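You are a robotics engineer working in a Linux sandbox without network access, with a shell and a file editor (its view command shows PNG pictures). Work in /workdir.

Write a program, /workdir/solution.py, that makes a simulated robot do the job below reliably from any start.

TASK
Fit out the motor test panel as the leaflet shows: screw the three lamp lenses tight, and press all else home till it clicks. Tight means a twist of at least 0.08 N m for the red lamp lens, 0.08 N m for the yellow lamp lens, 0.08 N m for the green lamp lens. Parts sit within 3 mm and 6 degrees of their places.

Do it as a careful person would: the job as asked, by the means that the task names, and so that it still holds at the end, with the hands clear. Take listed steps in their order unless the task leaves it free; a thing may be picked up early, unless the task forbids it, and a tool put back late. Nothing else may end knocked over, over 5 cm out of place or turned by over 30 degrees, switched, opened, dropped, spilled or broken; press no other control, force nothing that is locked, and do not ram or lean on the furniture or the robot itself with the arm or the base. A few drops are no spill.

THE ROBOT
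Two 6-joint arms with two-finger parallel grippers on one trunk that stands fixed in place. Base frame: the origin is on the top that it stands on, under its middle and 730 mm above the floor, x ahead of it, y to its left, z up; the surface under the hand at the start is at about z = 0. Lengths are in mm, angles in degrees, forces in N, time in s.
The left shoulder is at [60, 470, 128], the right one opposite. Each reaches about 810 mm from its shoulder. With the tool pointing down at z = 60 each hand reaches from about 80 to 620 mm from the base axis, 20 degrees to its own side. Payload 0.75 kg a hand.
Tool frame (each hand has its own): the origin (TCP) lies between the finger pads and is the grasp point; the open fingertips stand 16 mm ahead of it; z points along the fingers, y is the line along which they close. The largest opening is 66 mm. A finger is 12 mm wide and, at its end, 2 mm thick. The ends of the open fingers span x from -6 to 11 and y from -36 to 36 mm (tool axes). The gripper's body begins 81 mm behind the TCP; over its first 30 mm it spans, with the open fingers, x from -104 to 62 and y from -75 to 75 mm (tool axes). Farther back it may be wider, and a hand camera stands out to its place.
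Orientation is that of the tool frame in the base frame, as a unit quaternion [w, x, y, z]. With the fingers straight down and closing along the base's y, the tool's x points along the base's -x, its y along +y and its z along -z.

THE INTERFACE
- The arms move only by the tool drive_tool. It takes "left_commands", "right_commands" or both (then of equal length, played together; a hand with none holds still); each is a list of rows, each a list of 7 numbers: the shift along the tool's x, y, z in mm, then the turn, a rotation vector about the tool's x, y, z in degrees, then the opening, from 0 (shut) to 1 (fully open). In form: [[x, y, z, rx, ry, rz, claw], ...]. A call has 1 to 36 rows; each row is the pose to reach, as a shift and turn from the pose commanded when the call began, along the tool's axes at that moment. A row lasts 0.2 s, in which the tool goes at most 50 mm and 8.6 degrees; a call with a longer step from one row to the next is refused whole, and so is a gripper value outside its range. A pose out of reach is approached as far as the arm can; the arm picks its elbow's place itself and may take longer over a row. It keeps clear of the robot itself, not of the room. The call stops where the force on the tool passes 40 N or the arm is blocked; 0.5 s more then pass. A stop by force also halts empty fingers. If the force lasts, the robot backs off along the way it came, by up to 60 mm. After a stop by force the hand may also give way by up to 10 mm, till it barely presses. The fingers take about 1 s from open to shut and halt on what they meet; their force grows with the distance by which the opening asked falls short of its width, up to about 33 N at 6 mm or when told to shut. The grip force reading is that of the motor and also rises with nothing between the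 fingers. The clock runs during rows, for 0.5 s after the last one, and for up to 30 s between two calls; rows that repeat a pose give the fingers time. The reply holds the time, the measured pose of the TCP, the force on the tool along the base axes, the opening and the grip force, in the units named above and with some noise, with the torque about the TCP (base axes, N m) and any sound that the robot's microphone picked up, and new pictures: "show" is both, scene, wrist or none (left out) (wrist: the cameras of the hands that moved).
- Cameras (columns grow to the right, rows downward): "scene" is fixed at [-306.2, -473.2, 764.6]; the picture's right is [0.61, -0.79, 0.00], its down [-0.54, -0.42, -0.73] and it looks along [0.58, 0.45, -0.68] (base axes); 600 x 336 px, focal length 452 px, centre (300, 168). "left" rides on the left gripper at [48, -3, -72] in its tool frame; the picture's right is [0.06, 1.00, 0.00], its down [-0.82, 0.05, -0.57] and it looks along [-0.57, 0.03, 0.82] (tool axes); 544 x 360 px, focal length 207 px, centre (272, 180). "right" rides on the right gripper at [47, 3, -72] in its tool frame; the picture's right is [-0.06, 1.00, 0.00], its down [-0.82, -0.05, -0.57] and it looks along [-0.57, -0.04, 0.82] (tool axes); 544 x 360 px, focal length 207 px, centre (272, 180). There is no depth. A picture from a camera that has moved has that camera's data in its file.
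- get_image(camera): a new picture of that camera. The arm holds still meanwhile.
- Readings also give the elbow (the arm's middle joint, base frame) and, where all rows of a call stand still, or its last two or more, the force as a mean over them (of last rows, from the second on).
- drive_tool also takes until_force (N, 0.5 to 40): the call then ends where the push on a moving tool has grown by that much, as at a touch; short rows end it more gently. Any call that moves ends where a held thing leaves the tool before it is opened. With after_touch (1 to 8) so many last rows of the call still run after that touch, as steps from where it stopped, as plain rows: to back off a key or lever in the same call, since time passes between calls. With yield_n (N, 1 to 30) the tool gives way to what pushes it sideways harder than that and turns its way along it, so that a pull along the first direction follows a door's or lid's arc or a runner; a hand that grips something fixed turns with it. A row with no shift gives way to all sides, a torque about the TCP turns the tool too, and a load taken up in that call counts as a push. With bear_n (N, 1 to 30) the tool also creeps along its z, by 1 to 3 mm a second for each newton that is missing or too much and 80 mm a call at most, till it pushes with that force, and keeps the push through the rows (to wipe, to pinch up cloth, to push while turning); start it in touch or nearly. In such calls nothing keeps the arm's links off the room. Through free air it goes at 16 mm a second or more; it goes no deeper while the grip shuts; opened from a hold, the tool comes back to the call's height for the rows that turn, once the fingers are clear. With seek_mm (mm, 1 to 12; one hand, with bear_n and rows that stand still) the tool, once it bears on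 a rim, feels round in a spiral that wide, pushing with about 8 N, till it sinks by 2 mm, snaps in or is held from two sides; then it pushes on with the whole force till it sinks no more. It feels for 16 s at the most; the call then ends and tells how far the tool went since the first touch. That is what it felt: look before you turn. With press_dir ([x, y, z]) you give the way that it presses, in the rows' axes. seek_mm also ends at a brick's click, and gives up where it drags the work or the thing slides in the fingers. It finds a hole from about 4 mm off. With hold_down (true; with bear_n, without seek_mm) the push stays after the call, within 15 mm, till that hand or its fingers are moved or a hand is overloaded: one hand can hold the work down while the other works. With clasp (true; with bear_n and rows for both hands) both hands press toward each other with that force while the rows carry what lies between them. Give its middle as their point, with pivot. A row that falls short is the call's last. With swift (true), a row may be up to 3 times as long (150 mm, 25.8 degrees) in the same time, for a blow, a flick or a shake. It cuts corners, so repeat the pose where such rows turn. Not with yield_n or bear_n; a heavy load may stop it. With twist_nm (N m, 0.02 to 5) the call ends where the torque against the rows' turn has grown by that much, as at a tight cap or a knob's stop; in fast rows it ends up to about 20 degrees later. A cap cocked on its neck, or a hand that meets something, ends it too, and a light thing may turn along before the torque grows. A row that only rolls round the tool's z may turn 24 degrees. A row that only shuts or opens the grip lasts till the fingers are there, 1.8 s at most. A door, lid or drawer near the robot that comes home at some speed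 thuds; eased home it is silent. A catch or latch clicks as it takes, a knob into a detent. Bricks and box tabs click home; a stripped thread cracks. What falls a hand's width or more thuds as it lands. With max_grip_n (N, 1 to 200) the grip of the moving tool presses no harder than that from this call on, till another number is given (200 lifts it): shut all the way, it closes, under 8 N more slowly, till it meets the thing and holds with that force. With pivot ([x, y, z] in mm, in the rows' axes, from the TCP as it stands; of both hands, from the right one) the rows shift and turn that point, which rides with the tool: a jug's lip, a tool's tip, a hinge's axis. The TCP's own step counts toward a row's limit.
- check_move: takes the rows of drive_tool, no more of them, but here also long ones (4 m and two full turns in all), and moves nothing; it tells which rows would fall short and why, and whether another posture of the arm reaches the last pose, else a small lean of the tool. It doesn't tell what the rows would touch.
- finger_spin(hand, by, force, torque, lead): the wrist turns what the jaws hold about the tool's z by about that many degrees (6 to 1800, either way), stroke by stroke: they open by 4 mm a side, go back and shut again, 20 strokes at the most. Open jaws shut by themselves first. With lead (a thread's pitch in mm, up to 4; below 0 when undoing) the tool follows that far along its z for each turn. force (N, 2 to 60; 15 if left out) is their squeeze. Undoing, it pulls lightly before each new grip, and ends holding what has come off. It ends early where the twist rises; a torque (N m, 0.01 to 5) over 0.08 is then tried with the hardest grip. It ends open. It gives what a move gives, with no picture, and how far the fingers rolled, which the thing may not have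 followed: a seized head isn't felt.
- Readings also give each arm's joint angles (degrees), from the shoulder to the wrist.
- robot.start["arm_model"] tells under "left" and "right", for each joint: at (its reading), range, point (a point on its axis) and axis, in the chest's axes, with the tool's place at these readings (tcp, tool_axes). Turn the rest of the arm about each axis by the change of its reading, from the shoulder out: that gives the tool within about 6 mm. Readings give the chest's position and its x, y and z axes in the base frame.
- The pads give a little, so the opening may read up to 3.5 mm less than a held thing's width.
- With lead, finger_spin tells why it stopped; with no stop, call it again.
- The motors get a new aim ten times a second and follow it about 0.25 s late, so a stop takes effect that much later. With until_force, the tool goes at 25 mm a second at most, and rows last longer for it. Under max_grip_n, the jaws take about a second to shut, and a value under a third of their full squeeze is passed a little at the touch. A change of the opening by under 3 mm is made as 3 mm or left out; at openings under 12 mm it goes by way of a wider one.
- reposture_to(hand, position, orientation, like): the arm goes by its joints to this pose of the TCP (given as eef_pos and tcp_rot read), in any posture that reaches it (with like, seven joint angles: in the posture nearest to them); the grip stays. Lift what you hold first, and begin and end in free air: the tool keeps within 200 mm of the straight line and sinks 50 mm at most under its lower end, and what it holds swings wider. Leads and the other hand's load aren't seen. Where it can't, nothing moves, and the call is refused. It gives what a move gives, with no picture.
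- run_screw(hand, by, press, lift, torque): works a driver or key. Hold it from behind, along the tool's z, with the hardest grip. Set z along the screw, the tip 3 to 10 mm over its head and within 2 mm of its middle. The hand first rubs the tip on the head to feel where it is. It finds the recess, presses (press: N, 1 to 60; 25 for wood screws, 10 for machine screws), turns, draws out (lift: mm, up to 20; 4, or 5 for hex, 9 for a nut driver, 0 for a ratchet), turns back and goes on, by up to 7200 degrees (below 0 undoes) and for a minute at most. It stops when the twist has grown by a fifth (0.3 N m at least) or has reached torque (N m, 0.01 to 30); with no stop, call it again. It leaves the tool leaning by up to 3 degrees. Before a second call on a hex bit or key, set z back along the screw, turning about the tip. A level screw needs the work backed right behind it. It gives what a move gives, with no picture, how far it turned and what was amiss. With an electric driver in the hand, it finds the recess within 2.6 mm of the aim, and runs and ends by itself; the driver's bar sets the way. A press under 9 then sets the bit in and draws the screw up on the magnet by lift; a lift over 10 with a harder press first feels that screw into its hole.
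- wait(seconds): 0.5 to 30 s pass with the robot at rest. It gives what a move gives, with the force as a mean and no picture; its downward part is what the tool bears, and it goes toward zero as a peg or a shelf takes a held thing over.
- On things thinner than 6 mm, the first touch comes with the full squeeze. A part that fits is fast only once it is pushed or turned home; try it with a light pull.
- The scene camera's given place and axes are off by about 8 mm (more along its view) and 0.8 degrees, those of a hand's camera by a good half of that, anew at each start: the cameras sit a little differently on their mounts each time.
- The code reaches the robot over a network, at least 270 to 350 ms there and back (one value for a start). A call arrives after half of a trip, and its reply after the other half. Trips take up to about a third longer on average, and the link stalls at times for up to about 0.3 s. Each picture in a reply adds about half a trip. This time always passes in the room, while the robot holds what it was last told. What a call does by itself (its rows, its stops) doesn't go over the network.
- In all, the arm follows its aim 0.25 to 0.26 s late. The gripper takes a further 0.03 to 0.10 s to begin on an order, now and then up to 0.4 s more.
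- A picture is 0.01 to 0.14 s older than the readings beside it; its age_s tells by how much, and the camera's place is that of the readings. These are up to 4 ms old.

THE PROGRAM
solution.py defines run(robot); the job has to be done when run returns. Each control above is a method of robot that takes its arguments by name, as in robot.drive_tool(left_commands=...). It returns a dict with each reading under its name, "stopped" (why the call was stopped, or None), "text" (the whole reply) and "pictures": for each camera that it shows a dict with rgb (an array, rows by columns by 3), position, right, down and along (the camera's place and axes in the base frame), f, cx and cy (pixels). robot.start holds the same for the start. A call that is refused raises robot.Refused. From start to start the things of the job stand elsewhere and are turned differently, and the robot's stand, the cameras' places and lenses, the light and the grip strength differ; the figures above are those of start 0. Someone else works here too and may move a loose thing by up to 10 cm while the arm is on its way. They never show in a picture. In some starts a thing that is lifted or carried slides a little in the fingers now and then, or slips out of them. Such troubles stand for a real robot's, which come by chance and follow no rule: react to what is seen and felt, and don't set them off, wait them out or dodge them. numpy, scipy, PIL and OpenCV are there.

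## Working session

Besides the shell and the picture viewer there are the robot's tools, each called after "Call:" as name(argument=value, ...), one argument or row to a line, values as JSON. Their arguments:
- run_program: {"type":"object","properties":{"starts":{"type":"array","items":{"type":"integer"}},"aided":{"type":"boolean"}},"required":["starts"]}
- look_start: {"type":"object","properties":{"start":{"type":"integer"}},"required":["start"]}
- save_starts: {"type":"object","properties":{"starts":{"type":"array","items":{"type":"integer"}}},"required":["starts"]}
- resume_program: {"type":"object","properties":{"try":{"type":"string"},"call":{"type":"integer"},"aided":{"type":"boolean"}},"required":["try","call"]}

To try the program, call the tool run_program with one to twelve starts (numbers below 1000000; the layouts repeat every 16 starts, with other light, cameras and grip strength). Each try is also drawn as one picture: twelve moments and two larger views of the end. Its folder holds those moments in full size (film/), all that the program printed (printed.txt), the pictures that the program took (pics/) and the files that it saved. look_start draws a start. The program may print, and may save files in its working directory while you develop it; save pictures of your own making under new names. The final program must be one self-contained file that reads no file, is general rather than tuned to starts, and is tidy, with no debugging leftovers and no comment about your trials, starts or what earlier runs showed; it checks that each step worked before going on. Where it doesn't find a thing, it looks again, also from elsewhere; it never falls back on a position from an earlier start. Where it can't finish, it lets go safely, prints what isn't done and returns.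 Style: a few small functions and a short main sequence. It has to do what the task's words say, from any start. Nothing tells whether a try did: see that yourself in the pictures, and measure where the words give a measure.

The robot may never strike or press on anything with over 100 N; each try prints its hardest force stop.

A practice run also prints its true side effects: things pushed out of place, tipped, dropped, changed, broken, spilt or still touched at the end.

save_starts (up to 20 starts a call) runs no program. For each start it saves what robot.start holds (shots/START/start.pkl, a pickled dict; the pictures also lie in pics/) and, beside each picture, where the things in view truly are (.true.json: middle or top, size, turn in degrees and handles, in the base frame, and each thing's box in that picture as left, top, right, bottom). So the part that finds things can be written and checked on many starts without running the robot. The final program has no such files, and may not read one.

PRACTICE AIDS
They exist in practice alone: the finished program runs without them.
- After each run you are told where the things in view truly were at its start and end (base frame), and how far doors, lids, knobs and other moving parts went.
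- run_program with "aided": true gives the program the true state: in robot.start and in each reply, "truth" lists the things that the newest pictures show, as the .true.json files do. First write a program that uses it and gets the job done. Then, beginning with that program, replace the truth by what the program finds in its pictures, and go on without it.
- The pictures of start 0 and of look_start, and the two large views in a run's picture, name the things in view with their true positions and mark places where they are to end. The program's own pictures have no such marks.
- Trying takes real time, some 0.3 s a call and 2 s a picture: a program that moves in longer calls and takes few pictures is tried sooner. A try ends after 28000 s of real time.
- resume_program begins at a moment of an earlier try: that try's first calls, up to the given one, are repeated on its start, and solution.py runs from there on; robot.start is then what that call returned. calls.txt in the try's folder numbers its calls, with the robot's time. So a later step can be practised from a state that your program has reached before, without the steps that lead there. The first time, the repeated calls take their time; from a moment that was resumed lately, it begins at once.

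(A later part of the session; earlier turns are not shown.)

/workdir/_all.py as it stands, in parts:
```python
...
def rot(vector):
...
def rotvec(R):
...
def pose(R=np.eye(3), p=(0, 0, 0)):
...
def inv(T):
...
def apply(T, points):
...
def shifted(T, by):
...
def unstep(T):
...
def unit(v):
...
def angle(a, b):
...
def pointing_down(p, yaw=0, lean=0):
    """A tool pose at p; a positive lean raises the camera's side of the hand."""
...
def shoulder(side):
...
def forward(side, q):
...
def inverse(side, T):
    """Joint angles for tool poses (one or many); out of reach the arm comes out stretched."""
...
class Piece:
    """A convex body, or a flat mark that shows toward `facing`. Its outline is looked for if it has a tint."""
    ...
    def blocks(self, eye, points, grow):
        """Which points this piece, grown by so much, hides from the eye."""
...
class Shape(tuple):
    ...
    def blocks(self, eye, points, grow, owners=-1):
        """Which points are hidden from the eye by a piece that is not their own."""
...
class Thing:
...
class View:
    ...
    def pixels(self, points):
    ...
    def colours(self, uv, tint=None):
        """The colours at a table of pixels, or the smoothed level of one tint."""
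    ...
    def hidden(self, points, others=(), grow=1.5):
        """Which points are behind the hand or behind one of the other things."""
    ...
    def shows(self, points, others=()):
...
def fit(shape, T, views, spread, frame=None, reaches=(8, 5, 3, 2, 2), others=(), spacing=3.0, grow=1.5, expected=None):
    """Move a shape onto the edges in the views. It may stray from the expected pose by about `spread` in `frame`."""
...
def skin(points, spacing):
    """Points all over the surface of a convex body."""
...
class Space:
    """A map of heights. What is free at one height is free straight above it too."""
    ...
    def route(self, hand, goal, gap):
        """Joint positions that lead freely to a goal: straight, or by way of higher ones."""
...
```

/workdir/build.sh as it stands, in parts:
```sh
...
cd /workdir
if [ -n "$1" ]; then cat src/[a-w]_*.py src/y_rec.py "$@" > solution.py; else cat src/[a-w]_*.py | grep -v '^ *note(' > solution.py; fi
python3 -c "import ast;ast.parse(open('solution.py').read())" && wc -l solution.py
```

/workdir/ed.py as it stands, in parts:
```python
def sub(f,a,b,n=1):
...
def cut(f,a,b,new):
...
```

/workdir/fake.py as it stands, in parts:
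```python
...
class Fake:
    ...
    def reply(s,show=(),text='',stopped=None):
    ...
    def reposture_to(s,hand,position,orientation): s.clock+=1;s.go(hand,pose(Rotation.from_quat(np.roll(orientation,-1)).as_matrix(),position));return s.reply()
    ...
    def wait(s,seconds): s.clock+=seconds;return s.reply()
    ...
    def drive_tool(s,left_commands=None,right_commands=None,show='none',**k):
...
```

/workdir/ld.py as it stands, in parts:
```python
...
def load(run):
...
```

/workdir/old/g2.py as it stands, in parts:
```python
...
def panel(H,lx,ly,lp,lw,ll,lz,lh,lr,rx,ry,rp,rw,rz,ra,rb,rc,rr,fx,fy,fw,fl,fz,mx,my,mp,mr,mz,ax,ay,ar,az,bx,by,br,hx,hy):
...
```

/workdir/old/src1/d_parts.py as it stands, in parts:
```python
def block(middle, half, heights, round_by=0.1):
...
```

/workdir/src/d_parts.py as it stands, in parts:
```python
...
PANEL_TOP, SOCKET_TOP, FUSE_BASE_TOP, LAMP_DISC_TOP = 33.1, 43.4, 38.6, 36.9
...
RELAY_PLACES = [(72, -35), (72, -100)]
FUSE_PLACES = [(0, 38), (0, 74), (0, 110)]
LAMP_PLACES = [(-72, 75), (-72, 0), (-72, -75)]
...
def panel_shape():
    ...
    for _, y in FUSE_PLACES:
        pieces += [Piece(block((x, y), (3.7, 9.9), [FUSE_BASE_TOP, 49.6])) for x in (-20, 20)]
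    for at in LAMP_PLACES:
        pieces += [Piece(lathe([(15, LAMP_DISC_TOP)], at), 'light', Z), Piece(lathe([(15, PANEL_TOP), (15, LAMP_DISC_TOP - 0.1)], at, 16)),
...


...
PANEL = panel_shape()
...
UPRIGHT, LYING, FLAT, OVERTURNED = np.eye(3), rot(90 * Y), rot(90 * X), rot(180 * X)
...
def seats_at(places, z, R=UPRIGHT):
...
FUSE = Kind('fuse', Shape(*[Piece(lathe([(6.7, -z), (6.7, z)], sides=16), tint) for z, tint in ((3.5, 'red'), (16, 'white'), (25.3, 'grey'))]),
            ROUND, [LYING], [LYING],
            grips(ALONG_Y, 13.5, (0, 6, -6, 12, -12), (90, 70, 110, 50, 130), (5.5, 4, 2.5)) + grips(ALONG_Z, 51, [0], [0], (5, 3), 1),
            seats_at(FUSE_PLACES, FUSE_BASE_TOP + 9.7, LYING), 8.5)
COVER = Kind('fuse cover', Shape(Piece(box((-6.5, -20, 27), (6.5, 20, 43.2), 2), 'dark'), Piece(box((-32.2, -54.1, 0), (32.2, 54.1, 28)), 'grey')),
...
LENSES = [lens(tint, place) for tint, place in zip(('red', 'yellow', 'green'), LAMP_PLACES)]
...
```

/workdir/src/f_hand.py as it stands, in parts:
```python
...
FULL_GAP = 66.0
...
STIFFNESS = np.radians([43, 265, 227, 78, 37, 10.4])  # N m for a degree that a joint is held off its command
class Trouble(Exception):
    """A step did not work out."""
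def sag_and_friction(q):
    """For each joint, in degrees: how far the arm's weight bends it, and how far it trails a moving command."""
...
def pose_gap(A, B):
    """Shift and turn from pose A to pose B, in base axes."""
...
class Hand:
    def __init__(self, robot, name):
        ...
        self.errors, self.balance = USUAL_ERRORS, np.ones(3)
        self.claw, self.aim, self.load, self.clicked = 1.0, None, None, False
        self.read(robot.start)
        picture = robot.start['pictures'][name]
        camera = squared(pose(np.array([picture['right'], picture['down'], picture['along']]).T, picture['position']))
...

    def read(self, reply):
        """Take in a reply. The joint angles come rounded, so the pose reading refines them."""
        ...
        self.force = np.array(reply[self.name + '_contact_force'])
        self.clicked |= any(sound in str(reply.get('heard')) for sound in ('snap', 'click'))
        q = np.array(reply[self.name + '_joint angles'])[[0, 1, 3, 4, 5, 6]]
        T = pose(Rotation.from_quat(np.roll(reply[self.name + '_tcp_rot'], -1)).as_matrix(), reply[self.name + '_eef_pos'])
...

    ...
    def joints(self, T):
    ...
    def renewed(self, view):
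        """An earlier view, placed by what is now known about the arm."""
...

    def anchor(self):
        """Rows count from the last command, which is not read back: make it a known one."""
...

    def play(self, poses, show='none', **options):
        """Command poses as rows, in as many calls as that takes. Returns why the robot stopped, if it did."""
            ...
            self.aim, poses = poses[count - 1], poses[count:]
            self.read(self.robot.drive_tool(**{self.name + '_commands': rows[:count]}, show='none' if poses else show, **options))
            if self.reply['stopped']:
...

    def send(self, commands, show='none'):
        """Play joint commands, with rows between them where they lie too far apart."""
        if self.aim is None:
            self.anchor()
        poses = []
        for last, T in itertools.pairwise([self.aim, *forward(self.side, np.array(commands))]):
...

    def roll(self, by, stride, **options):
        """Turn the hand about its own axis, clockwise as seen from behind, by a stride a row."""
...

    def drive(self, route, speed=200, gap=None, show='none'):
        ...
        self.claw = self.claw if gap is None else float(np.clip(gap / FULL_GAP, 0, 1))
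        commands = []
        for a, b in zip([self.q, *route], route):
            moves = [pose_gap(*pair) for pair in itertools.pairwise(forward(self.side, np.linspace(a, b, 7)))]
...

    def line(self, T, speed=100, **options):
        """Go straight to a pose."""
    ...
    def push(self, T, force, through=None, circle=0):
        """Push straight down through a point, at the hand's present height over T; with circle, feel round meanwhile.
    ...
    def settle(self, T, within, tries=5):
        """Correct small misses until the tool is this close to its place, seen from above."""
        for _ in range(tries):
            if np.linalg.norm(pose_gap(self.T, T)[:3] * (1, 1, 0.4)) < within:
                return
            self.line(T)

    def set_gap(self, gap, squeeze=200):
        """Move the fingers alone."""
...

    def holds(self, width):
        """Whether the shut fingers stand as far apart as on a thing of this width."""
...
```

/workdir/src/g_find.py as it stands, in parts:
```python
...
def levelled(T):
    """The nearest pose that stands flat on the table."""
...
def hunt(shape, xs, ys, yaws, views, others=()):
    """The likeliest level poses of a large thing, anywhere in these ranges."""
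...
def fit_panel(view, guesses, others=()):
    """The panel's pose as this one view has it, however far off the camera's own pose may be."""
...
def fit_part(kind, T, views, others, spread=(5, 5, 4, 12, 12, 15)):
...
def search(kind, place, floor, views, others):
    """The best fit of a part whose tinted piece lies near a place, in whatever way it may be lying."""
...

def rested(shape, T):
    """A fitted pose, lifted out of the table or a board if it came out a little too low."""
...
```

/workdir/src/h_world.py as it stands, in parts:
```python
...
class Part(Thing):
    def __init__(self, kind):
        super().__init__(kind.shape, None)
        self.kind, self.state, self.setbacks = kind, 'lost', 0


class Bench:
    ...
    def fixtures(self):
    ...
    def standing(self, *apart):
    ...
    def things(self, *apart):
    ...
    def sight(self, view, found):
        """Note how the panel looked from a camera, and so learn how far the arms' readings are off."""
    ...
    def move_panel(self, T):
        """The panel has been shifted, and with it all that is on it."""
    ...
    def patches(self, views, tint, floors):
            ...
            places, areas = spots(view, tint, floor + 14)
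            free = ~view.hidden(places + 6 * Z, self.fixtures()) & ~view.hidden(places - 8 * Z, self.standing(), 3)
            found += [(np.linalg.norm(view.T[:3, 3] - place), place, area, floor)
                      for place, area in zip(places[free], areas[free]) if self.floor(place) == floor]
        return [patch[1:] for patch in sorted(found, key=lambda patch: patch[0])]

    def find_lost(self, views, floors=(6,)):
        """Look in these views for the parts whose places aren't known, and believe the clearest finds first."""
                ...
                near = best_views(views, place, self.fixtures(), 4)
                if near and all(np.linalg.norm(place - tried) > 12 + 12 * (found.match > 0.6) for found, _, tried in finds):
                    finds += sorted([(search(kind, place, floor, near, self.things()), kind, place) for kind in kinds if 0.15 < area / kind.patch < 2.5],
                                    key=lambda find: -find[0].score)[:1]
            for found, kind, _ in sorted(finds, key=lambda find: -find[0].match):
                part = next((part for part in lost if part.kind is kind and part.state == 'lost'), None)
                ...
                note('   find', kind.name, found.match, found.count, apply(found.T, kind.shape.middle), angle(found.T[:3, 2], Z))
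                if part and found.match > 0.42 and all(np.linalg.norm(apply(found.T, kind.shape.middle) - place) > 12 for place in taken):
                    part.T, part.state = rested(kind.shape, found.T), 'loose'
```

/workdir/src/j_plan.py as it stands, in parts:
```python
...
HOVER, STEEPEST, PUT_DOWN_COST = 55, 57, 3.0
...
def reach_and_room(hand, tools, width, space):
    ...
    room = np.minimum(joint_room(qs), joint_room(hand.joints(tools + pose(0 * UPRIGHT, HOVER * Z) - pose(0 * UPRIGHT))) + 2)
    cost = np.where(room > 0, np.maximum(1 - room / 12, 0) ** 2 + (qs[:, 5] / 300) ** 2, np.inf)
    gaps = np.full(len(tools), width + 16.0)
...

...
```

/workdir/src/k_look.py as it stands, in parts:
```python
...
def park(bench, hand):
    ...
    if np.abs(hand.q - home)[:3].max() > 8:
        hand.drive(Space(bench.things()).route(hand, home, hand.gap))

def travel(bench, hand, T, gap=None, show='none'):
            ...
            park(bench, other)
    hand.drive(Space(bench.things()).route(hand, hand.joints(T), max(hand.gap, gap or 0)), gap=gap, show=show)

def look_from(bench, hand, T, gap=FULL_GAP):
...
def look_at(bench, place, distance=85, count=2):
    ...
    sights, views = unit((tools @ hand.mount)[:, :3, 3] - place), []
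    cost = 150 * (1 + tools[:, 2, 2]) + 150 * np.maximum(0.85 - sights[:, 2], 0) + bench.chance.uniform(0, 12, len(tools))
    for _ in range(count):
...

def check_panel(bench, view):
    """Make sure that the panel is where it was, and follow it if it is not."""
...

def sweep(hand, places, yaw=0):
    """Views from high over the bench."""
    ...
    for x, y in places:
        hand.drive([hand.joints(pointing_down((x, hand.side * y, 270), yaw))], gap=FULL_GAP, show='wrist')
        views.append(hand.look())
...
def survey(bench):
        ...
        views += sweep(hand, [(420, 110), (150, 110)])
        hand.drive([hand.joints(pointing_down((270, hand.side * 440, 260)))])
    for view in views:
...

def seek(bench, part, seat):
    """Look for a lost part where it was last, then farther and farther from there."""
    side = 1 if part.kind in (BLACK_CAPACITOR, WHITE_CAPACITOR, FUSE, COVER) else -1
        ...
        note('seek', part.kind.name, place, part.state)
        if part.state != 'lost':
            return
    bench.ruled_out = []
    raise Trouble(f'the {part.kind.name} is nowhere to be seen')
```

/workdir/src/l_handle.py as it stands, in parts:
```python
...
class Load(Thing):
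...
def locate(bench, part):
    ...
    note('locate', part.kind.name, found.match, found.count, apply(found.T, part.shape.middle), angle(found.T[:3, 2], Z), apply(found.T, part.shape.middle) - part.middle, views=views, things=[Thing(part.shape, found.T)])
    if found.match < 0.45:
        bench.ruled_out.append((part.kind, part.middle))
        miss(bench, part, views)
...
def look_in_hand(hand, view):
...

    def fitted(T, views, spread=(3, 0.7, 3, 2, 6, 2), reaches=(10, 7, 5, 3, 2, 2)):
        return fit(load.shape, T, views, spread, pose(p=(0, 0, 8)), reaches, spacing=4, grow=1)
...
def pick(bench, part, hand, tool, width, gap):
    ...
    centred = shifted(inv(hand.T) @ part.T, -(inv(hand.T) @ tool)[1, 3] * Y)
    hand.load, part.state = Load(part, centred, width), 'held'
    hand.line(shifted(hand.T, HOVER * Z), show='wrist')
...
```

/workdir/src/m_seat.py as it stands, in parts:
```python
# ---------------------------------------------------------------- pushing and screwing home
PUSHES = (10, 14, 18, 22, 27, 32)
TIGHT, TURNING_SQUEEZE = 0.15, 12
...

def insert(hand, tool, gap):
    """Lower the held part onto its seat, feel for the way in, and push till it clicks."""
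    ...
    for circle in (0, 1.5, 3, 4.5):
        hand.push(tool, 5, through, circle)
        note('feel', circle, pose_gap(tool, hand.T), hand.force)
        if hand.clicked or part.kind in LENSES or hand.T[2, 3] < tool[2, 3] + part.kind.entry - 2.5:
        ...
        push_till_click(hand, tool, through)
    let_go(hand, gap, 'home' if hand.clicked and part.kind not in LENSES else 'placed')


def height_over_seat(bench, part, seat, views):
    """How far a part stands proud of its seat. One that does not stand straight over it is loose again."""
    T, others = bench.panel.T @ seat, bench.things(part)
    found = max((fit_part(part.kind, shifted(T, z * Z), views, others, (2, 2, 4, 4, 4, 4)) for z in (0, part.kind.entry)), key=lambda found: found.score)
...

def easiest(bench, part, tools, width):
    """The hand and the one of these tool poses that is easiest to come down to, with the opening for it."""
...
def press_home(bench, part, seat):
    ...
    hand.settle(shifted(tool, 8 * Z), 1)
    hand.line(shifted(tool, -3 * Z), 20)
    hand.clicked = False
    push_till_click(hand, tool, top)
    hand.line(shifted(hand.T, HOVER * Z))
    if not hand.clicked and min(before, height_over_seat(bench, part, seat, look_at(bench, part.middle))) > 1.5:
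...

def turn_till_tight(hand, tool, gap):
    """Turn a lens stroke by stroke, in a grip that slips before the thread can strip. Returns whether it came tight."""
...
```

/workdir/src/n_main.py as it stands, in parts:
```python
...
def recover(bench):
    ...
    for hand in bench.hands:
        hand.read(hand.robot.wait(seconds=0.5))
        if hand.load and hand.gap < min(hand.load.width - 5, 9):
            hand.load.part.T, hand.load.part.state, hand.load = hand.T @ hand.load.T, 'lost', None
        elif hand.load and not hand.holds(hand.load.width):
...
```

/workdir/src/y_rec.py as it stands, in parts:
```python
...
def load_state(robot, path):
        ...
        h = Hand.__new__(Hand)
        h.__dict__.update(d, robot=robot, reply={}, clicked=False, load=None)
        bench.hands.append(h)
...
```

```bash
cd /workdir; cp -r src old/src_009; cat > e1.py <<'E'
from ed import *
# ---- hand
f='src/f_hand.py'
sub(f,"""        self.claw, self.aim, self.load, self.clicked = 1.0, None, None, False
        self.read(robot.start)
""","""        self.claw, self.load, self.clicked, self.shunned = 1.0, None, False, []
        self.read(robot.start)
        self.lose_aim()
        self.goal = self.q
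""")
sub(f,"""        self.clicked |= any(sound in str(reply.get('heard')) for sound in ('snap', 'click'))
""","""        heard = str(reply.get('heard'))
        self.clicked = (self.clicked or 'snap' in heard or 'click' in heard) and 'pop' not in heard
""")
cut(f,"    def anchor(self):","    def play(",'''    def lose_aim(self):
        """Rows count from the last command. At the start and after a stop that can only be guessed."""
        self.aim, self.aim_known = forward(self.side, self.q - sag_and_friction(self.q)[0]), False

    def anchor(self):
        """Make the last command a known one, by sending the arm to where it is."""
        self.lose_aim()
        turn = np.roll(Rotation.from_matrix(self.aim[:3, :3]).as_quat(), 1)
        with contextlib.suppress(self.robot.Refused):
            self.read(self.robot.reposture_to(hand=self.name, position=self.aim[:3, 3].tolist(), orientation=turn.tolist(),
                                              like=list(self.reply[self.name + '_joint angles'])))
            self.aim_known = not self.reply['stopped']

''')
sub(f,"def play(self, poses, show='none', **options):","def play(self, poses, show='none'):")
cut(f,"            self.read(self.robot.drive_tool(**{self.name + '_commands': rows[:count]}","    def send(","""            self.read(self.robot.drive_tool(**{self.name + '_commands': rows[:count]}, show='none' if poses else show))
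            if self.reply['stopped'] or 'out of reach' in self.reply['text']:
                self.lose_aim()
                return self.reply['stopped'] or 'a pose is out of reach'

""")
sub(f,"""        if self.aim is None:
            self.anchor()
""","")
cut(f,"    def roll(","        commands = []\n",'''    def roll(self, by, stride=16):
        """Turn the hand about its own axis, clockwise as seen from behind. Returns the twist that resists it then."""
        stopped = self.play([self.aim @ pose(rot(turn * Z)) for turn in np.linspace(0, by, int(abs(by) / stride) + 2)[1:]])
        if stopped:
            raise Trouble(f'the {self.name} hand was stopped: {stopped}')
        return (self.side * (self.q - inverse(self.side, self.aim))[5] - sag_and_friction(self.q)[1][5]) * STIFFNESS[5]

    def fly(self, route, gap=None, show='none'):
        """Move through free air."""
        if not self.aim_known:
            self.anchor()
        self.goal = route[-1]
        self.drive(route, 200, gap, show)

    def drive(self, route, speed, gap=None, show='none'):
        """Pass through joint positions, leading each joint by its sag and friction, and come to rest without strain."""
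        self.claw = self.claw if gap is None else float(np.clip(gap / FULL_GAP, 0, 1))
''')
sub(f,"""    def holds(self, width):""",'''    def setbacks_near(self, qs):
        """For each joint position, how often something went wrong close to it."""
        return sum(np.abs(qs - q).max(-1) < 15 for q in self.shunned)

    def holds(self, width):''')
sub(f,"""            if np.linalg.norm(pose_gap(self.T, T)[:3] * (1, 1, 0.4)) < within:
                return
""","""            miss = np.linalg.norm(pose_gap(self.T, T)[:3] * (1, 1, 0.4))
            if miss < within:
                return
""")
sub(f,"            miss = np.linalg.norm(pose_gap(self.T, T)[:3] * (1, 1, 0.4))\n            if miss < within:\n","            if np.linalg.norm(pose_gap(self.T, T)[:3] * (1, 1, 0.4)) < within:\n")
# ---- parts
f='src/d_parts.py'
sub(f,"FUSE_PLACES = [(0, 38), (0, 74), (0, 110)]","FUSE_PLACES = [(0, 38), (0, 74), (0, 110)]")
sub(f,"""        pieces += [Piece(block((x, y), (3.7, 9.9), [FUSE_BASE_TOP, 49.6])) for x in (-20, 20)]
""","""        pieces += [Piece(block((side * x, y), half, [FUSE_BASE_TOP, 49.6])) for side in (-1, 1) for x, half in ((20, (3.7, 9.9)), (27.5, (1.3, 4)))]
""")
sub(f,"seats_at(FUSE_PLACES, FUSE_BASE_TOP + 9.7, LYING), 8.5)","seats_at(np.array(FUSE_PLACES) - (0.4, 0), FUSE_BASE_TOP + 9.4, LYING), 8.6)")
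# ---- plan
sub('src/j_plan.py',"(qs[:, 5] / 300) ** 2, np.inf)","(qs[:, 5] / 300) ** 2 + 1.2 * hand.setbacks_near(qs), np.inf)")
# ---- find
f='src/g_find.py'
sub(f,"def rested(",'''def tinted_share(shape, T, views, others):
    """How much of a shape's first piece has its proper tint in the views."""
    points, levels = skin(shape[0].points, 3), []
    for view in views:
        shown = ~shape.blocks(apply(inv(T), view.T[:3, 3]), points, -0.25) & view.shows(apply(T, points), others)
        levels += list(view.colours(view.pixels(apply(T, points))[0][None], shape[0].tint)[0][shown])
    return np.sum(np.array(levels) > 0.3) / (len(levels) + 5)


def rested(''')
f='src/h_world.py'
sub(f,"self.kind, self.state, self.setbacks = kind, 'lost', 0","self.kind, self.state, self.setbacks, self.turned = kind, 'lost', 0, 0")
sub(f,"""            free = ~view.hidden(places + 6 * Z, self.fixtures()) & ~view.hidden(places - 8 * Z, self.standing(), 3)
""","""            free = ~view.hidden(places + 6 * Z, self.fixtures()) & ~view.hidden(places - 8 * Z, self.standing(), 3)
            free &= np.linalg.norm(places[:, None] - [shoulder(1), shoulder(-1)], axis=2).min(1) < 800
            free &= (abs(places[:, 1]) < 760) & (places[:, 0] > -100)
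""")
sub(f,"""            free &= np.linalg.norm(places[:, None] - [shoulder(1), shoulder(-1)], axis=2).min(1) < 800
            free &= (abs(places[:, 1]) < 760) & (places[:, 0] > -100)
""","""            free &= (abs(places[:, 0] - 300) < 400) & (abs(places[:, 1]) < 780)
""")
sub(f,"""    def find_lost(self""",'''    def believes(self, kind, found, views):
        """Whether a fit is good enough, and has the right colour, to be the part itself."""
        note('   tinted', kind.name, found.match, tinted_share(kind.shape, found.T, views, self.fixtures()))
        return found.match > 0.42 and tinted_share(kind.shape, found.T, views, self.fixtures()) > 0.25

    def find_lost(self''')
sub(f,"for found, _, tried in finds):","for found, _, tried, _ in finds):")
sub(f,"""                    finds += sorted([(search(kind, place, floor, near, self.things()), kind, place) for kind in kinds if 0.15 < area / kind.patch < 2.5],
                                    key=lambda find: -find[0].score)[:1]
            for found, kind, _ in""","""                    tries = [(search(kind, place, floor, near, self.things()), kind, place, near) for kind in kinds if 0.15 < area / kind.patch < 2.5]
                    finds += sorted(tries, key=lambda find: -find[0].score)[:1]
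            for found, kind, _, near in""")
sub(f,"if part and found.match > 0.42 and all(","if part and self.believes(kind, found, near) and all(")
# ---- look
f='src/k_look.py'
sub(f,"hand.drive(Space(bench.things()).route(hand, home, hand.gap))","hand.fly(Space(bench.things()).route(hand, home, hand.gap))")
sub(f,"hand.drive(Space(bench.things()).route(hand, hand.joints(T), max(hand.gap, gap or 0)), gap=gap, show=show)","hand.fly(Space(bench.things()).route(hand, hand.joints(T), max(hand.gap, gap or 0)), gap, show)")
sub(f,"hand.drive([hand.joints(pointing_down((x, hand.side * y, 270), yaw))], gap=FULL_GAP, show='wrist')","hand.fly([hand.joints(pointing_down((x, hand.side * y, 270)))], FULL_GAP, 'wrist')")
sub(f,"def sweep(hand, places, yaw=0):","def sweep(hand, places):")
sub(f,"hand.drive([hand.joints(pointing_down((270, hand.side * 440, 260)))])","hand.fly([hand.joints(pointing_down((270, hand.side * 440, 260)))])")
sub(f,"+ bench.chance.uniform(0, 12, len(tools))","+ 40 * hand.setbacks_near(qs)\n    cost += bench.chance.uniform(0, 12, len(tools))")
cut(f,"def check_panel(","def sweep(",'''def find_panel_again(bench, hand):
    """Look for the panel from above, round the place where it was."""
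    (x, y), yaw = bench.panel.T[:2, 3], rotvec(bench.panel.T)[2]
    for dx, dy in ((0, 40), (-50, -30), (30, 110)):
        view = look_from(bench, hand, pointing_down((x + dx, y + hand.side * dy, 270)), None)
        found = fit_panel(view, hunt(PANEL, (x - 120, x + 120), (y - 120, y + 120), yaw + np.arange(-24, 25, 4), [view]), bench.standing())
        if found.match > 0.6 and found.count > 120:
            return view, found
    raise Trouble('the panel is not to be seen')


def check_panel(bench, view):
    """Make sure that the panel is where it was, and follow it if it is not."""
    place = apply(inv(bench.panel.T), view.hand.T[:3, 3] * (1, 1, 0) + SOCKET_TOP * Z)
    found = fit_panel(view, [bench.panel.T], bench.standing())
    note('panel', found.match, found.count, apply(found.T, place) - apply(bench.panel.T, place))
    unsure = found.match < 0.5 and found.count > 120
    if unsure:
        view, found = find_panel_again(bench, view.hand)
    moved = np.linalg.norm((apply(found.T, place) - apply(bench.panel.T, place))[:2])
    if found.match > 0.6 and found.count > 120 and moved > 3.8 - 2.5 * view.hand.T[2, 2] ** 2:
        note('PANEL MOVED', unstep(found.T), unstep(bench.panel.T))
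        bench.move_panel(levelled(found.T))
    bench.sight(view, found)
    if unsure or moved > 8:
        raise Trouble('the panel was not where it had been')


''')
sub(f,'''def seek(bench, part, seat):
    """Look for a lost part where it was last, then farther and farther from there."""''','''def stands_in(part, T):
    """Whether a part stands straight in or over the seat at T."""
    off, tilt = part.T[:3, 3] - T[:3, 3], angle(part.T[:3, 2], T[:3, 2])
    return np.linalg.norm(off[:2]) < 4 and off[2] < part.kind.entry + 3 and (tilt < 12 or part.kind is FUSE and tilt > 168)


def seek(bench, part, seat):
    """Look for a lost part where it was last, then farther and farther from there. It may have dropped into its seat."""''')
sub(f,"""        if part.state != 'lost':
            return
""","""        if part.state != 'lost':
            part.state = 'placed' if stands_in(part, bench.panel.T @ seat) else 'loose'
            return
""")
# ---- handle
f='src/l_handle.py'
sub(f,"    if found.match < 0.45:\n        bench.ruled_out","    if not bench.believes(part.kind, found, views):\n        bench.ruled_out")
cut(f,"    def fitted(T, views, spread","    stays = ",'''    sight = unit(load.middle - hand.mount[:3, 3])
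    frame = pose(rot(angle(Z, sight) * unit(np.cross(Z, sight))), 8 * Z)

    def fitted(T, views, spread, reaches=(10, 7, 5, 3, 2, 2)):
        return fit(load.shape, T, views, spread, frame, reaches, spacing=4, grow=1)

    slides = [pose(p=(x, 0, z + 10)) @ pose(rot(turn * Y)) @ pose(p=-10 * Z) for x, z, turn in itertools.product((-5, 5), (-5, 5), (-18, 0, 18))]
    guesses = [T @ load.T for T in slides] + [load.T @ pose(rot(turn * Z)) for turn in ((0, 90, -90) if load.part.kind.stands else [0])]
    slid = max((fitted(T, [new], (3, 0.7, 3, 2, 6, 2)) for T in guesses), key=lambda found: found.score)
    kept = fitted(load.T, load.views + [new], (2, 0.7, 0.1, 2, 5, 2))
''')
sub(f,"hand.load, part.state = Load(part, centred, width), 'held'","hand.load, part.state, part.turned = Load(part, centred, width), 'held', 0")
# ---- seat
f='src/m_seat.py'
cut(f,"PUSHES =","def insert(",'''PUSHES = [(10, 0), (14, 0), (18, 0), (22, 0), (16, 2.5), (27, 0), (32, 0)]  # force, and how wide to waggle under it
THREAD, STROKE, TURNING_SQUEEZE, TIGHT = 1080, 310, 15, 0.14


def push_till_click(hand, tool, through):
    for force, circle in PUSHES:
        if hand.clicked or hand.push(tool, force, through, circle):
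            break
        note('push', force, pose_gap(tool, hand.T), hand.force)
    hand.push(tool, 0)


''')
sub(f,"""        hand.push(tool, 5, through, circle)
""","""        if hand.push(tool, 5, through, circle):
            raise Trouble(f'the {part.kind.name} was stopped over its seat')
""")
sub(f,"""    let_go(hand, gap, 'home' if hand.clicked and part.kind not in LENSES else 'placed')
""","""    let_go(hand, gap, 'placed')
    if hand.clicked and part.kind not in LENSES:
        part.state = 'home'
""")
cut(f,"    T, others = bench.panel.T @ seat, bench.things(part)","def easiest(",'''    for view in views[-1:]:
        check_panel(bench, view)
    T, others, views = bench.panel.T @ seat, bench.things(part), [view.hand.renewed(view) for view in views]
    found = max((fit_part(part.kind, shifted(T, z * Z), views, others, (2, 2, 4, 4, 4, 4)) for z in (0, part.kind.entry)), key=lambda found: found.score)
    note('over seat', found.match, found.count, found.T[:3, 3] - T[:3, 3], angle(found.T[:3, 2], T[:3, 2]), views=views, things=[Thing(part.shape, found.T)])
    part.T = found.T
    if found.match < 0.3 or not stands_in(part, T):
        part.state = 'loose'
        raise Trouble(f'the {part.kind.name} is not in its socket')
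    part.T = shifted(T, (found.T[2, 3] - T[2, 3]) * Z)
    return found.T[2, 3] - T[2, 3]


''')
sub(f,"""    hand.line(shifted(tool, -3 * Z), 20)
    hand.clicked = False
""","""    hand.clicked = False
    hand.line(shifted(tool, -3 * Z), 20)
""")
cut(f,"def turn_till_tight(",None,'''def turn_stroke(hand, part, tool, gap):
    """Grip a lens and turn it as far as the wrist goes. Returns whether it came tight. The grip slips before the thread
    can strip, but slipping fingers roll off the lens, so the end of the thread is felt for in small steps."""
    hand.set_gap(0, TURNING_SQUEEZE)
    start, turned, resisted = hand.T, 0, 0
    hand.push(tool, 4)
    while turned < STROKE and resisted < 3 and hand.holds(part.kind.widths[0] + 1) and np.linalg.norm(pose_gap(start, hand.T)[:2]) < 3.5:
        by = 2 if resisted else min(np.clip(THREAD - 30 - part.turned, 8, 78), STROKE - turned)
        twist = hand.roll(by)
        turned, part.turned, resisted = turned + by, part.turned + by, (resisted + 1) * (twist > TIGHT)
        note('turn', part.turned, twist, pose_gap(start, hand.T)[:3], hand.force, hand.reply[hand.name + '_torque'][2], hand.gap)
    if turned < STROKE:
        part.turned = max(part.turned, THREAD)
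    note('stroke', resisted, tight_test(hand, part, tool) if resisted == 3 else '')
    hand.push(tool @ pose(rot(-hand.side * (hand.q - hand.joints(tool))[5] * Z)), 0)
    hand.set_gap(gap)
    if resisted < 3:
        hand.roll(-turned, 23)
        hand.settle(tool, 1.2, 2)
    return resisted == 3


def screw_home(bench, part, seat):
    """Screw a lens that stands on its neck down till it is tight, with the hand's own axis on the lamp's."""
    place = (bench.panel.T @ seat)[:3, 3] + 22 * Z
    hand, tool, gap = easiest(bench, part, [pointing_down(place, yaw) for yaw in range(0, 360, 90)], part.kind.widths[0])
    tool = tool @ pose(rot((-STROKE / 2 + hand.side * hand.joints(tool)[5]) * Z))
    height_over_seat(bench, part, seat, [look_from(bench, hand, shifted(tool, HOVER * Z), gap)])
    tool[:2, 3] = (bench.panel.T @ seat)[:2, 3]
    hand.line(shifted(tool, 25 * Z))
    hand.line(tool, 60)
    hand.settle(tool, 0.9)
    tight = any(turn_stroke(hand, part, tool, gap) for _ in range(6))
    hand.line(shifted(hand.T, HOVER * Z))
    if height_over_seat(bench, part, seat, look_at(bench, part.middle)) > 2.4:
        part.state = 'loose'
        raise Trouble(f'the {part.kind.name} has not taken the thread')
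    if not tight:
        raise Trouble(f'the {part.kind.name} is not tight yet')
    part.state = 'home'
''')
f='src/n_main.py'
sub(f,"""        hand.read(hand.robot.wait(seconds=0.5))
""","""        hand.read(hand.robot.wait(seconds=0.5))
        hand.shunned.append(hand.goal)
""")
sub('src/y_rec.py',"h.__dict__.update(d, robot=robot, reply={}, clicked=False, load=None)","h.__dict__.update({'shunned': [], 'goal': d['q'], 'aim_known': True, **d}, robot=robot, reply={}, clicked=False, load=None)")
E
python3 e1.py; sed -n 1,200p fake.py; cat dry.py
```

```text
"""kinematic stand-in for the robot, for dry runs of the logic"""
import sys,os,pickle,time
import numpy as np
def make(ns,layout,seed=0):
    globals().update({k:v for k,v in ns.items() if not k.startswith('__')})
    return Fake(layout,seed)
COL=dict(red=(200,40,40),orange=(230,110,20),yellow=(220,180,30),green=(20,150,60),blue=(60,90,170),brass=(170,130,50),tan=(190,155,110),dark=(30,30,30),light=(225,222,200),grey=(165,165,165),white=(235,235,235))
def render(things,cam,f=206.6,W=544,H=360):
    u,v=np.meshgrid(np.arange(W)+.5-272,np.arange(H)+.5-180);d=np.stack([u/f,v/f,np.ones_like(u)],-1).astype(np.float32)
    dz=d@cam[2,:3].astype(np.float32);zb=np.where(dz<-1e-3,-cam[2,3]/np.minimum(dz,-1e-3),1e5);im=np.zeros((H,W,3),np.float32)+(75,105,88)
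    for t in things:
        C=inv(cam)@t.T
        for k,p in enumerate(t.shape):
            P=apply(C,p.points)
            if P[:,2].max()<5: continue
            uv=P[:,:2]/np.maximum(P[:,2:],1)*f+(272,180);lo=np.clip(uv.min(0)-1,0,(W,H)).astype(int);hi=np.clip(uv.max(0)+2,0,(W,H)).astype(int)
            if (hi<=lo).any(): continue
            S=np.s_[lo[1]:hi[1],lo[0]:hi[0]]
            m=np.zeros((hi[1]-lo[1],hi[0]-lo[0]),np.uint8)
            col=np.array(COL[p.tint or getattr(t,'bare','grey')],float)
            if t.shape is COVER.shape and k==1: col=np.array((120,125,130.))
            if p.facing is not None:
                n=C[:3,:3]@p.facing;dd=n@P[0]
                if dd>=0 or P[:,2].min()<5: continue
                cv2.fillConvexPoly(m,np.round((cv2.convexHull((uv-lo-.5).astype(np.float32))[:,0])*16).astype(np.int32),1,shift=4)
                z=dd/(d[S]@n)-.3;ok=(m>0)&(z<zb[S])&(z>0);im[S][ok]=col;zb[S][ok]=z[ok];continue
            if P[:,2].min()>5: cv2.fillConvexPoly(m,np.round(cv2.convexHull((uv-lo-.5).astype(np.float32))[:,0]).astype(np.int32),1);m=cv2.dilate(m,np.ones((3,3)))
            else: m[:]=1
            ii=np.nonzero(m);pl=(p.planes@inv(C)).astype(np.float32);a=d[S][ii]@pl[:,:3].T;tt=-pl[:,3]/np.where(a==0,1e-9,a)
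            tin=np.where(a<0,tt,-1e9);kk=tin.argmax(1);z=tin.max(1);ok=(z<np.where(a>0,tt,1e9).min(1))&(z>3)&(z<zb[S][ii])
            sh=.72+.28*(pl[:,:3]@cam[2,:3]);jj=(ii[0][ok],ii[1][ok]);im[S][jj]=col*sh[kk[ok],None];zb[S][jj]=z[ok]
    return np.clip(cv2.GaussianBlur(im,(0,0),.8)+np.random.randn(H,W,1)*2,0,255).astype(np.uint8)
class Fake:
    class Refused(Exception): pass
    def __init__(s,layout,seed):
        s.rng=r=np.random.default_rng(seed);s.clock=0;s.calls=0;s.pics=0;s.hits=set();s.heard=None;s.stop=None;s.trouble=float(os.environ.get('TROUBLE',0));s.moved=0;s.rolled={}
        PT,parts,a,b,l=layout
        s.panel=Thing(PANEL,PT);s.fix=[s.panel,Thing(FUSE_BOARD,a),Thing(RELAY_BOARD,b),Thing(LEAFLET,l),Thing(TRUNK,np.eye(4))]
        for t,c in zip(s.fix,('grey','tan','tan','white','dark')): t.bare=c
        s.parts=[]
        for kind,T in zip([k for k in LEAFLET_ORDER for _ in k.seats],parts):
            t=Thing(kind.shape,T);t.kind=kind;t.home=False;s.parts.append(t)
        s.err={h:USUAL_ERRORS+ERROR_SPREAD*r.normal(size=12)*.8 for h in SIDE};s.q={};s.cmd={};s.gap={h:66. for h in SIDE};s.held={h:None for h in SIDE};s.mount={};s.nom={};s.dmount={}
        for h,sd in SIDE.items():
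            s.q[h]=inverse(sd,pointing_down((325,sd*140,250)));s.cmd[h]=forward(sd,s.q[h])
            s.nom[h]=squared(pose(np.array([[.06*sd,1,0],[-.82,.05*sd,-.57],[-.57,.03*sd,.82]]).T,(48,-3*sd,-72)));s.mount[h]=s.nom[h]@step(r.normal(size=6)*(2,2,4,.2,.2,.2))
        s.start=s.reply(list(SIDE))
    def tool(s,h,q=None):
        e=s.err[h];sh=shoulder(SIDE[h]);return pose(p=sh)@step(e[6:])@pose(p=-sh)@forward(SIDE[h],(s.q[h] if q is None else q)+e[:6])
    def pic(s,h):
        s.pics+=1;T=s.tool(h);fg=Thing(finger_shape(round(s.gap[h])),T);fg.bare='dark';C=forward(SIDE[h],s.q[h])@s.nom[h]
        return dict(rgb=render(s.fix+s.parts+[fg],T@s.mount[h]),position=C[:3,3],right=C[:3,0],down=C[:3,1],along=C[:3,2],f=206.6,cx=272,cy=180)
    def reply(s,show=(),text='',stopped=None):
        s.calls+=1;heard,s.heard=s.heard,None;r=dict(heard=heard,clock=s.clock,stopped=stopped,text=text,pictures={h:s.pic(h) for h in show})
        for h,sd in SIDE.items():
            T=forward(sd,s.q[h]);r.update({h+'_eef_pos':T[:3,3].round(1),h+'_tcp_rot':np.roll(Rotation.from_matrix(T[:3,:3]).as_quat(),1).round(3),h+'_contact_force':[0,0,0],h+'_torque':[0,0,0],
                h+'_finger_gap':s.gap[h],h+'_finger_force':0,h+'_joint angles':np.insert(s.q[h],2,0).round(1)})
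        return r
    def go(s,h,T,exact=False):
        q=inverse(SIDE[h],T)
        for _ in range(2): qq=q+sag_and_friction(q if _==0 else qq)[0]
        if joint_room(qq)<-9: s.hit('joint limit %s'%qq.round())
        before=s.tool(h);s.q[h]=qq+s.rng.normal(size=6)*.05;s.cmd[h]=T
        if s.held[h]:
            t,L=s.held[h];old=t.T;P=s.tool(h)@L;floor=None
            for seat in t.kind.seats:
                S=s.panel.T@seat;d=np.linalg.norm((P-S)[:2,3])
                if d<12 and P[2,3]<S[2,3]+t.kind.entry:
                    if t.kind in LENSES:
                        r=s.rolled[t]=s.rolled.get(t,0)+max(0,unstep(inv(before)@s.tool(h))[5]);floor=S[2,3]+max(0,5.8*(1-r/1000))
                        if r>1000: s.stop='twist';t.home=True
                    elif d<2.5:
                        floor=S[2,3]
                        if P[2,3]<floor-4 and not t.home: t.home=True;s.heard='snap'
                    else: floor=S[2,3]+t.kind.entry
            if floor is None and np.linalg.norm((P-old)[:2,3])<3: floor=P[2,3]-Space([x for x in s.fix[1:3]]).above(apply(P,t.shape.corners),0).min() if not t.kind.stands else None
            if floor is not None and P[2,3]<floor:
                e=s.err[h];sh=shoulder(SIDE[h]);s.q[h]=inverse(SIDE[h],inv(pose(p=sh)@step(e[6:])@pose(p=-sh))@shifted(s.tool(h),(floor-P[2,3])*Z))-e[:6]
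            t.T=s.tool(h)@L
            if t.T[2,3]>90 and s.rng.random()<s.trouble*.012:
                if s.rng.random()<.6: s.held[h]=(t,step(s.rng.normal(size=6)*(2,0,2,0,6,0))@L);print('   ** slide',s.calls,t.kind.name)
                else: s.held[h]=None;s.gap[h]=0;s.toss(t,40);s.stop='it left the tool';print('   ** drop',s.calls,t.kind.name,t.middle.round())
        elif s.trouble and s.moved<2:
            for t in s.parts:
                if not t.home and 60<np.linalg.norm(t.middle-s.tool(h)[:3,3])<75 and t.middle[2]<35 and s.rng.random()<.05: s.moved+=1;s.toss(t,100);print('   ** moved',s.calls,t.kind.name)
    def toss(s,t,r):
        sp=Space([x for x in s.fix+s.parts if x is not t])
        for k in range(500):
            T=pose(rot(s.rng.uniform(0,360)*Z)@t.kind.attitudes[0],t.middle+s.rng.uniform(-r-k/5,r+k/5,3)*.7);P=apply(T,skin(t.shape.corners,5));hs=P[:,2]-sp.above(P,0)
            if np.ptp(hs)<.5 and hs[0]<35: t.T=shifted(T,(hs[0]-P[:,2].min())*Z);return
    def hit(s,w):
        if (w,s.calls//3) not in s.hits: s.hits.add((w,s.calls//3));print('   !! call',s.calls,w)
    def collide(s,h):
        T=s.tool(h);P=apply(T,np.vstack([both_fingers(np.vstack([FINGERTIP,FINGER]),s.gap[h]),PALM]));P=P[P[:,2]<280]
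        for t in s.fix+s.parts:
            if s.held[h] and t is s.held[h][0] or not len(P): continue
            L=apply(inv(t.T),P);L=L[np.linalg.norm(L-t.shape.middle,axis=1)<np.linalg.norm(np.ptp(t.shape.corners,axis=0))/2]
            if len(L) and any(((L@t.shape[k].planes[:,:3].T+t.shape[k].planes[:,3]).max(1)<-3.5).any() for k in t.shape.solids): s.hit('%s hand in %s'%(h,t.kind.name if hasattr(t,'kind') else t.bare))
    def claw(s,h,c):
        g=66*c
        if s.held[h]:
            if g>s.gap[h]+1: s.release(h);s.gap[h]=g
            return
        if g<s.gap[h]-1:
            T=s.tool(h)
            for t in s.parts:
                pts=apply(inv(T)@t.T,np.vstack([skin(t.shape[k].points,2.5) for k in t.shape.solids])) if np.linalg.norm(t.middle-T[:3,3])<70 else np.zeros((0,3))
                pts=pts[(pts[:,0]>-3)&(pts[:,0]<10)&(pts[:,2]<16)&(pts[:,2]>-5)&(abs(pts[:,1])<s.gap[h]/2+1)]
                if len(pts)>3 and np.ptp(pts[:,1])>g:
                    s.gap[h]=np.ptp(pts[:,1])-1.5;s.held[h]=(t,shifted(inv(T)@t.T,-(pts[:,1].min()+pts[:,1].max())/2*Y));t.T=T@s.held[h][1];return
        s.gap[h]=g
    def release(s,h):
        t=s.held[h][0];s.held[h]=None
        for seat in t.kind.seats:
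            S=s.panel.T@seat
            if np.linalg.norm((t.T-S)[:2,3])<4 and abs(t.T[2,3]-S[2,3])<25: t.T=S if t.home else shifted(S,(t.T-S)[2,3]*Z);return
        for st in t.kind.stands:
            S=s.fix[2].T@st
            if np.linalg.norm((t.T-S)[:3,3])<6: t.T=pose(levelled(t.T)[:3,:3],S[:3,3]);return
        P=apply(t.T,t.shape.corners);z=Space([x for x in s.fix+s.parts if x is not t]).above(P,0).min();t.T=shifted(t.T,-z*Z)
        if abs(z)>5: s.hit('dropped %s by %.0f'%(t.kind.name,z))
    def reposture_to(s,hand,position,orientation): s.clock+=1;s.go(hand,pose(Rotation.from_quat(np.roll(orientation,-1)).as_matrix(),position));return s.reply()
    def get_image(s,camera): s.calls+=1;s.clock+=.5;return dict(pictures={camera:s.pic(camera)})
    def wait(s,seconds): s.clock+=seconds;return s.reply()
    def finger_spin(s,hand,**k):
        s.clock+=20;s.claw(hand,0);g=s.gap[hand];s.claw(hand,(g+8)/66);return s.reply(text='tight',stopped='twist')
    def drive_tool(s,left_commands=None,right_commands=None,show='none',**k):
        h='left' if left_commands else 'right';rows=left_commands or right_commands;T0=s.cmd[h];last=np.eye(4)
        assert 1<=len(rows)<=36
        for r in rows:
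            S=step(np.array(r[:6],float));d=unstep(inv(last)@S);last=S
            assert np.linalg.norm(d[:3])<=50 and (np.linalg.norm(d[3:])<=8.6 or abs(d[:5]).max()<1e-3 and abs(d[5])<24) and 0<=r[6]<=1,(d,r)
            s.go(h,T0@S);s.claw(h,r[6]);s.clock+=.2
            s.collide(h)
            stop,s.stop=s.stop,None
            if stop and (stop!='twist' or 'twist_nm' in k): s.cmd[h]=forward(SIDE[h],s.q[h]);return s.reply(stopped=stop)
        s.clock+=.85
        return s.reply([h] if show!='none' else [])
import sys,os,pickle,time,shutil
s=int(sys.argv[1]);d='/workdir/dry/start%d'%s;shutil.rmtree(d,ignore_errors=True);os.makedirs(d)
sys.path.insert(0,'/workdir');import fake
os.chdir(d);ns={};exec(compile(open('/workdir/solution.py').read(),'/workdir/solution.py','exec'),ns)
if 'Recorder' in ns: ns['Recorder'].live=len(sys.argv)<3
R=fake.make(ns,pickle.load(open('/workdir/layouts/%d.pkl'%(s%16),'rb')),s)
ns['run'](R)
print('start',s,'calls',R.calls,'pics',R.pics,'clock',round(R.clock),'cpu',round(time.process_time()),'not home',[p.kind.name for p in R.parts if not p.home])
```

```bash
cd /workdir; ls; wc -l src/*.py; cat x3.py; cat build.sh
```

```text
_all.py
a1.py
a2.py
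a3.py
a4.py
a5.py
a6.py
a7.py
base.py
build.sh
cache
calfits.pkl
calfits2.pkl
dev.py
dry
dry.py
dry2.py
dry_16.txt
dry_2.txt
dry_3.txt
dry_7.txt
e1.py
ed.py
fake.py
layouts
ld.py
mont.py
mounts.pkl
old
panelP.pkl
panelP2.pkl
partfits.pkl
pics
runs
shots
solution.py
src
start0
stiff.pkl
t1.py
t10.py
t11.py
t2.py
t3.py
t4.py
t5.py
t6.py
t7.py
t8.py
t9.py
tab.py
top.txt
v
x1.py
x2.py
x3.py
   76 src/a_geom.py
   61 src/b_kin.py
   75 src/c_shape.py
  148 src/d_parts.py
  161 src/e_fit.py
  191 src/f_hand.py
   79 src/g_find.py
  117 src/h_world.py
  113 src/i_space.py
  109 src/j_plan.py
  163 src/k_look.py
  103 src/l_handle.py
  123 src/m_seat.py
  106 src/n_main.py
  101 src/y_rec.py
 1726 total


def tight_test(hand, tool):
    """lag against slow extra turning"""
    turned = tool @ pose(rot(-hand.side * (hand.q - hand.joints(tool))[5] * Z))
    hand.push(turned, 3)
    hard = DESTROY and abs(tool[1, 3] - BENCH[0].panel.T[1, 3] + 75) < 10
    if hard:
        hand.set_gap(0)
    q0 = hand.q[5]
    for k in range(14 if hard else 5):
        if abs(hand.q[5]) > 166:
            break
        hand.roll(8 if hard and k > 3 else 3, 1)
        note('  extra', -hand.side * (hand.q[5] - q0), -hand.side * (inverse(hand.side, hand.aim) - hand.q)[5], hand.reply[hand.name + '_torque'][2], hand.reply[hand.name + '_finger_force'])


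DESTROY = START in (39, 35)
BENCH = []
_Bench, _run, _survey, _fit_out = Bench, run, survey, fit_out


class Bench(_Bench):
    def __init__(self, robot):
        super().__init__(robot)
        BENCH.append(self)


def fit_out(bench, kind, seat):
    save_state(bench, kind.name)
    try:
        _fit_out(bench, kind, seat)
    except Trouble as trouble:
        note('GIVE UP', trouble)
        hands_off(bench)


def run(robot):
    _run(Recorder(robot))
#!/bin/bash
# build.sh x1.py : experiment build; build.sh : final build
cd /workdir
if [ -n "$1" ]; then cat src/[a-w]_*.py src/y_rec.py "$@" > solution.py; else cat src/[a-w]_*.py | grep -v '^ *note(' > solution.py; fi
python3 -c "import ast;ast.parse(open('solution.py').read())" && wc -l solution.py
```

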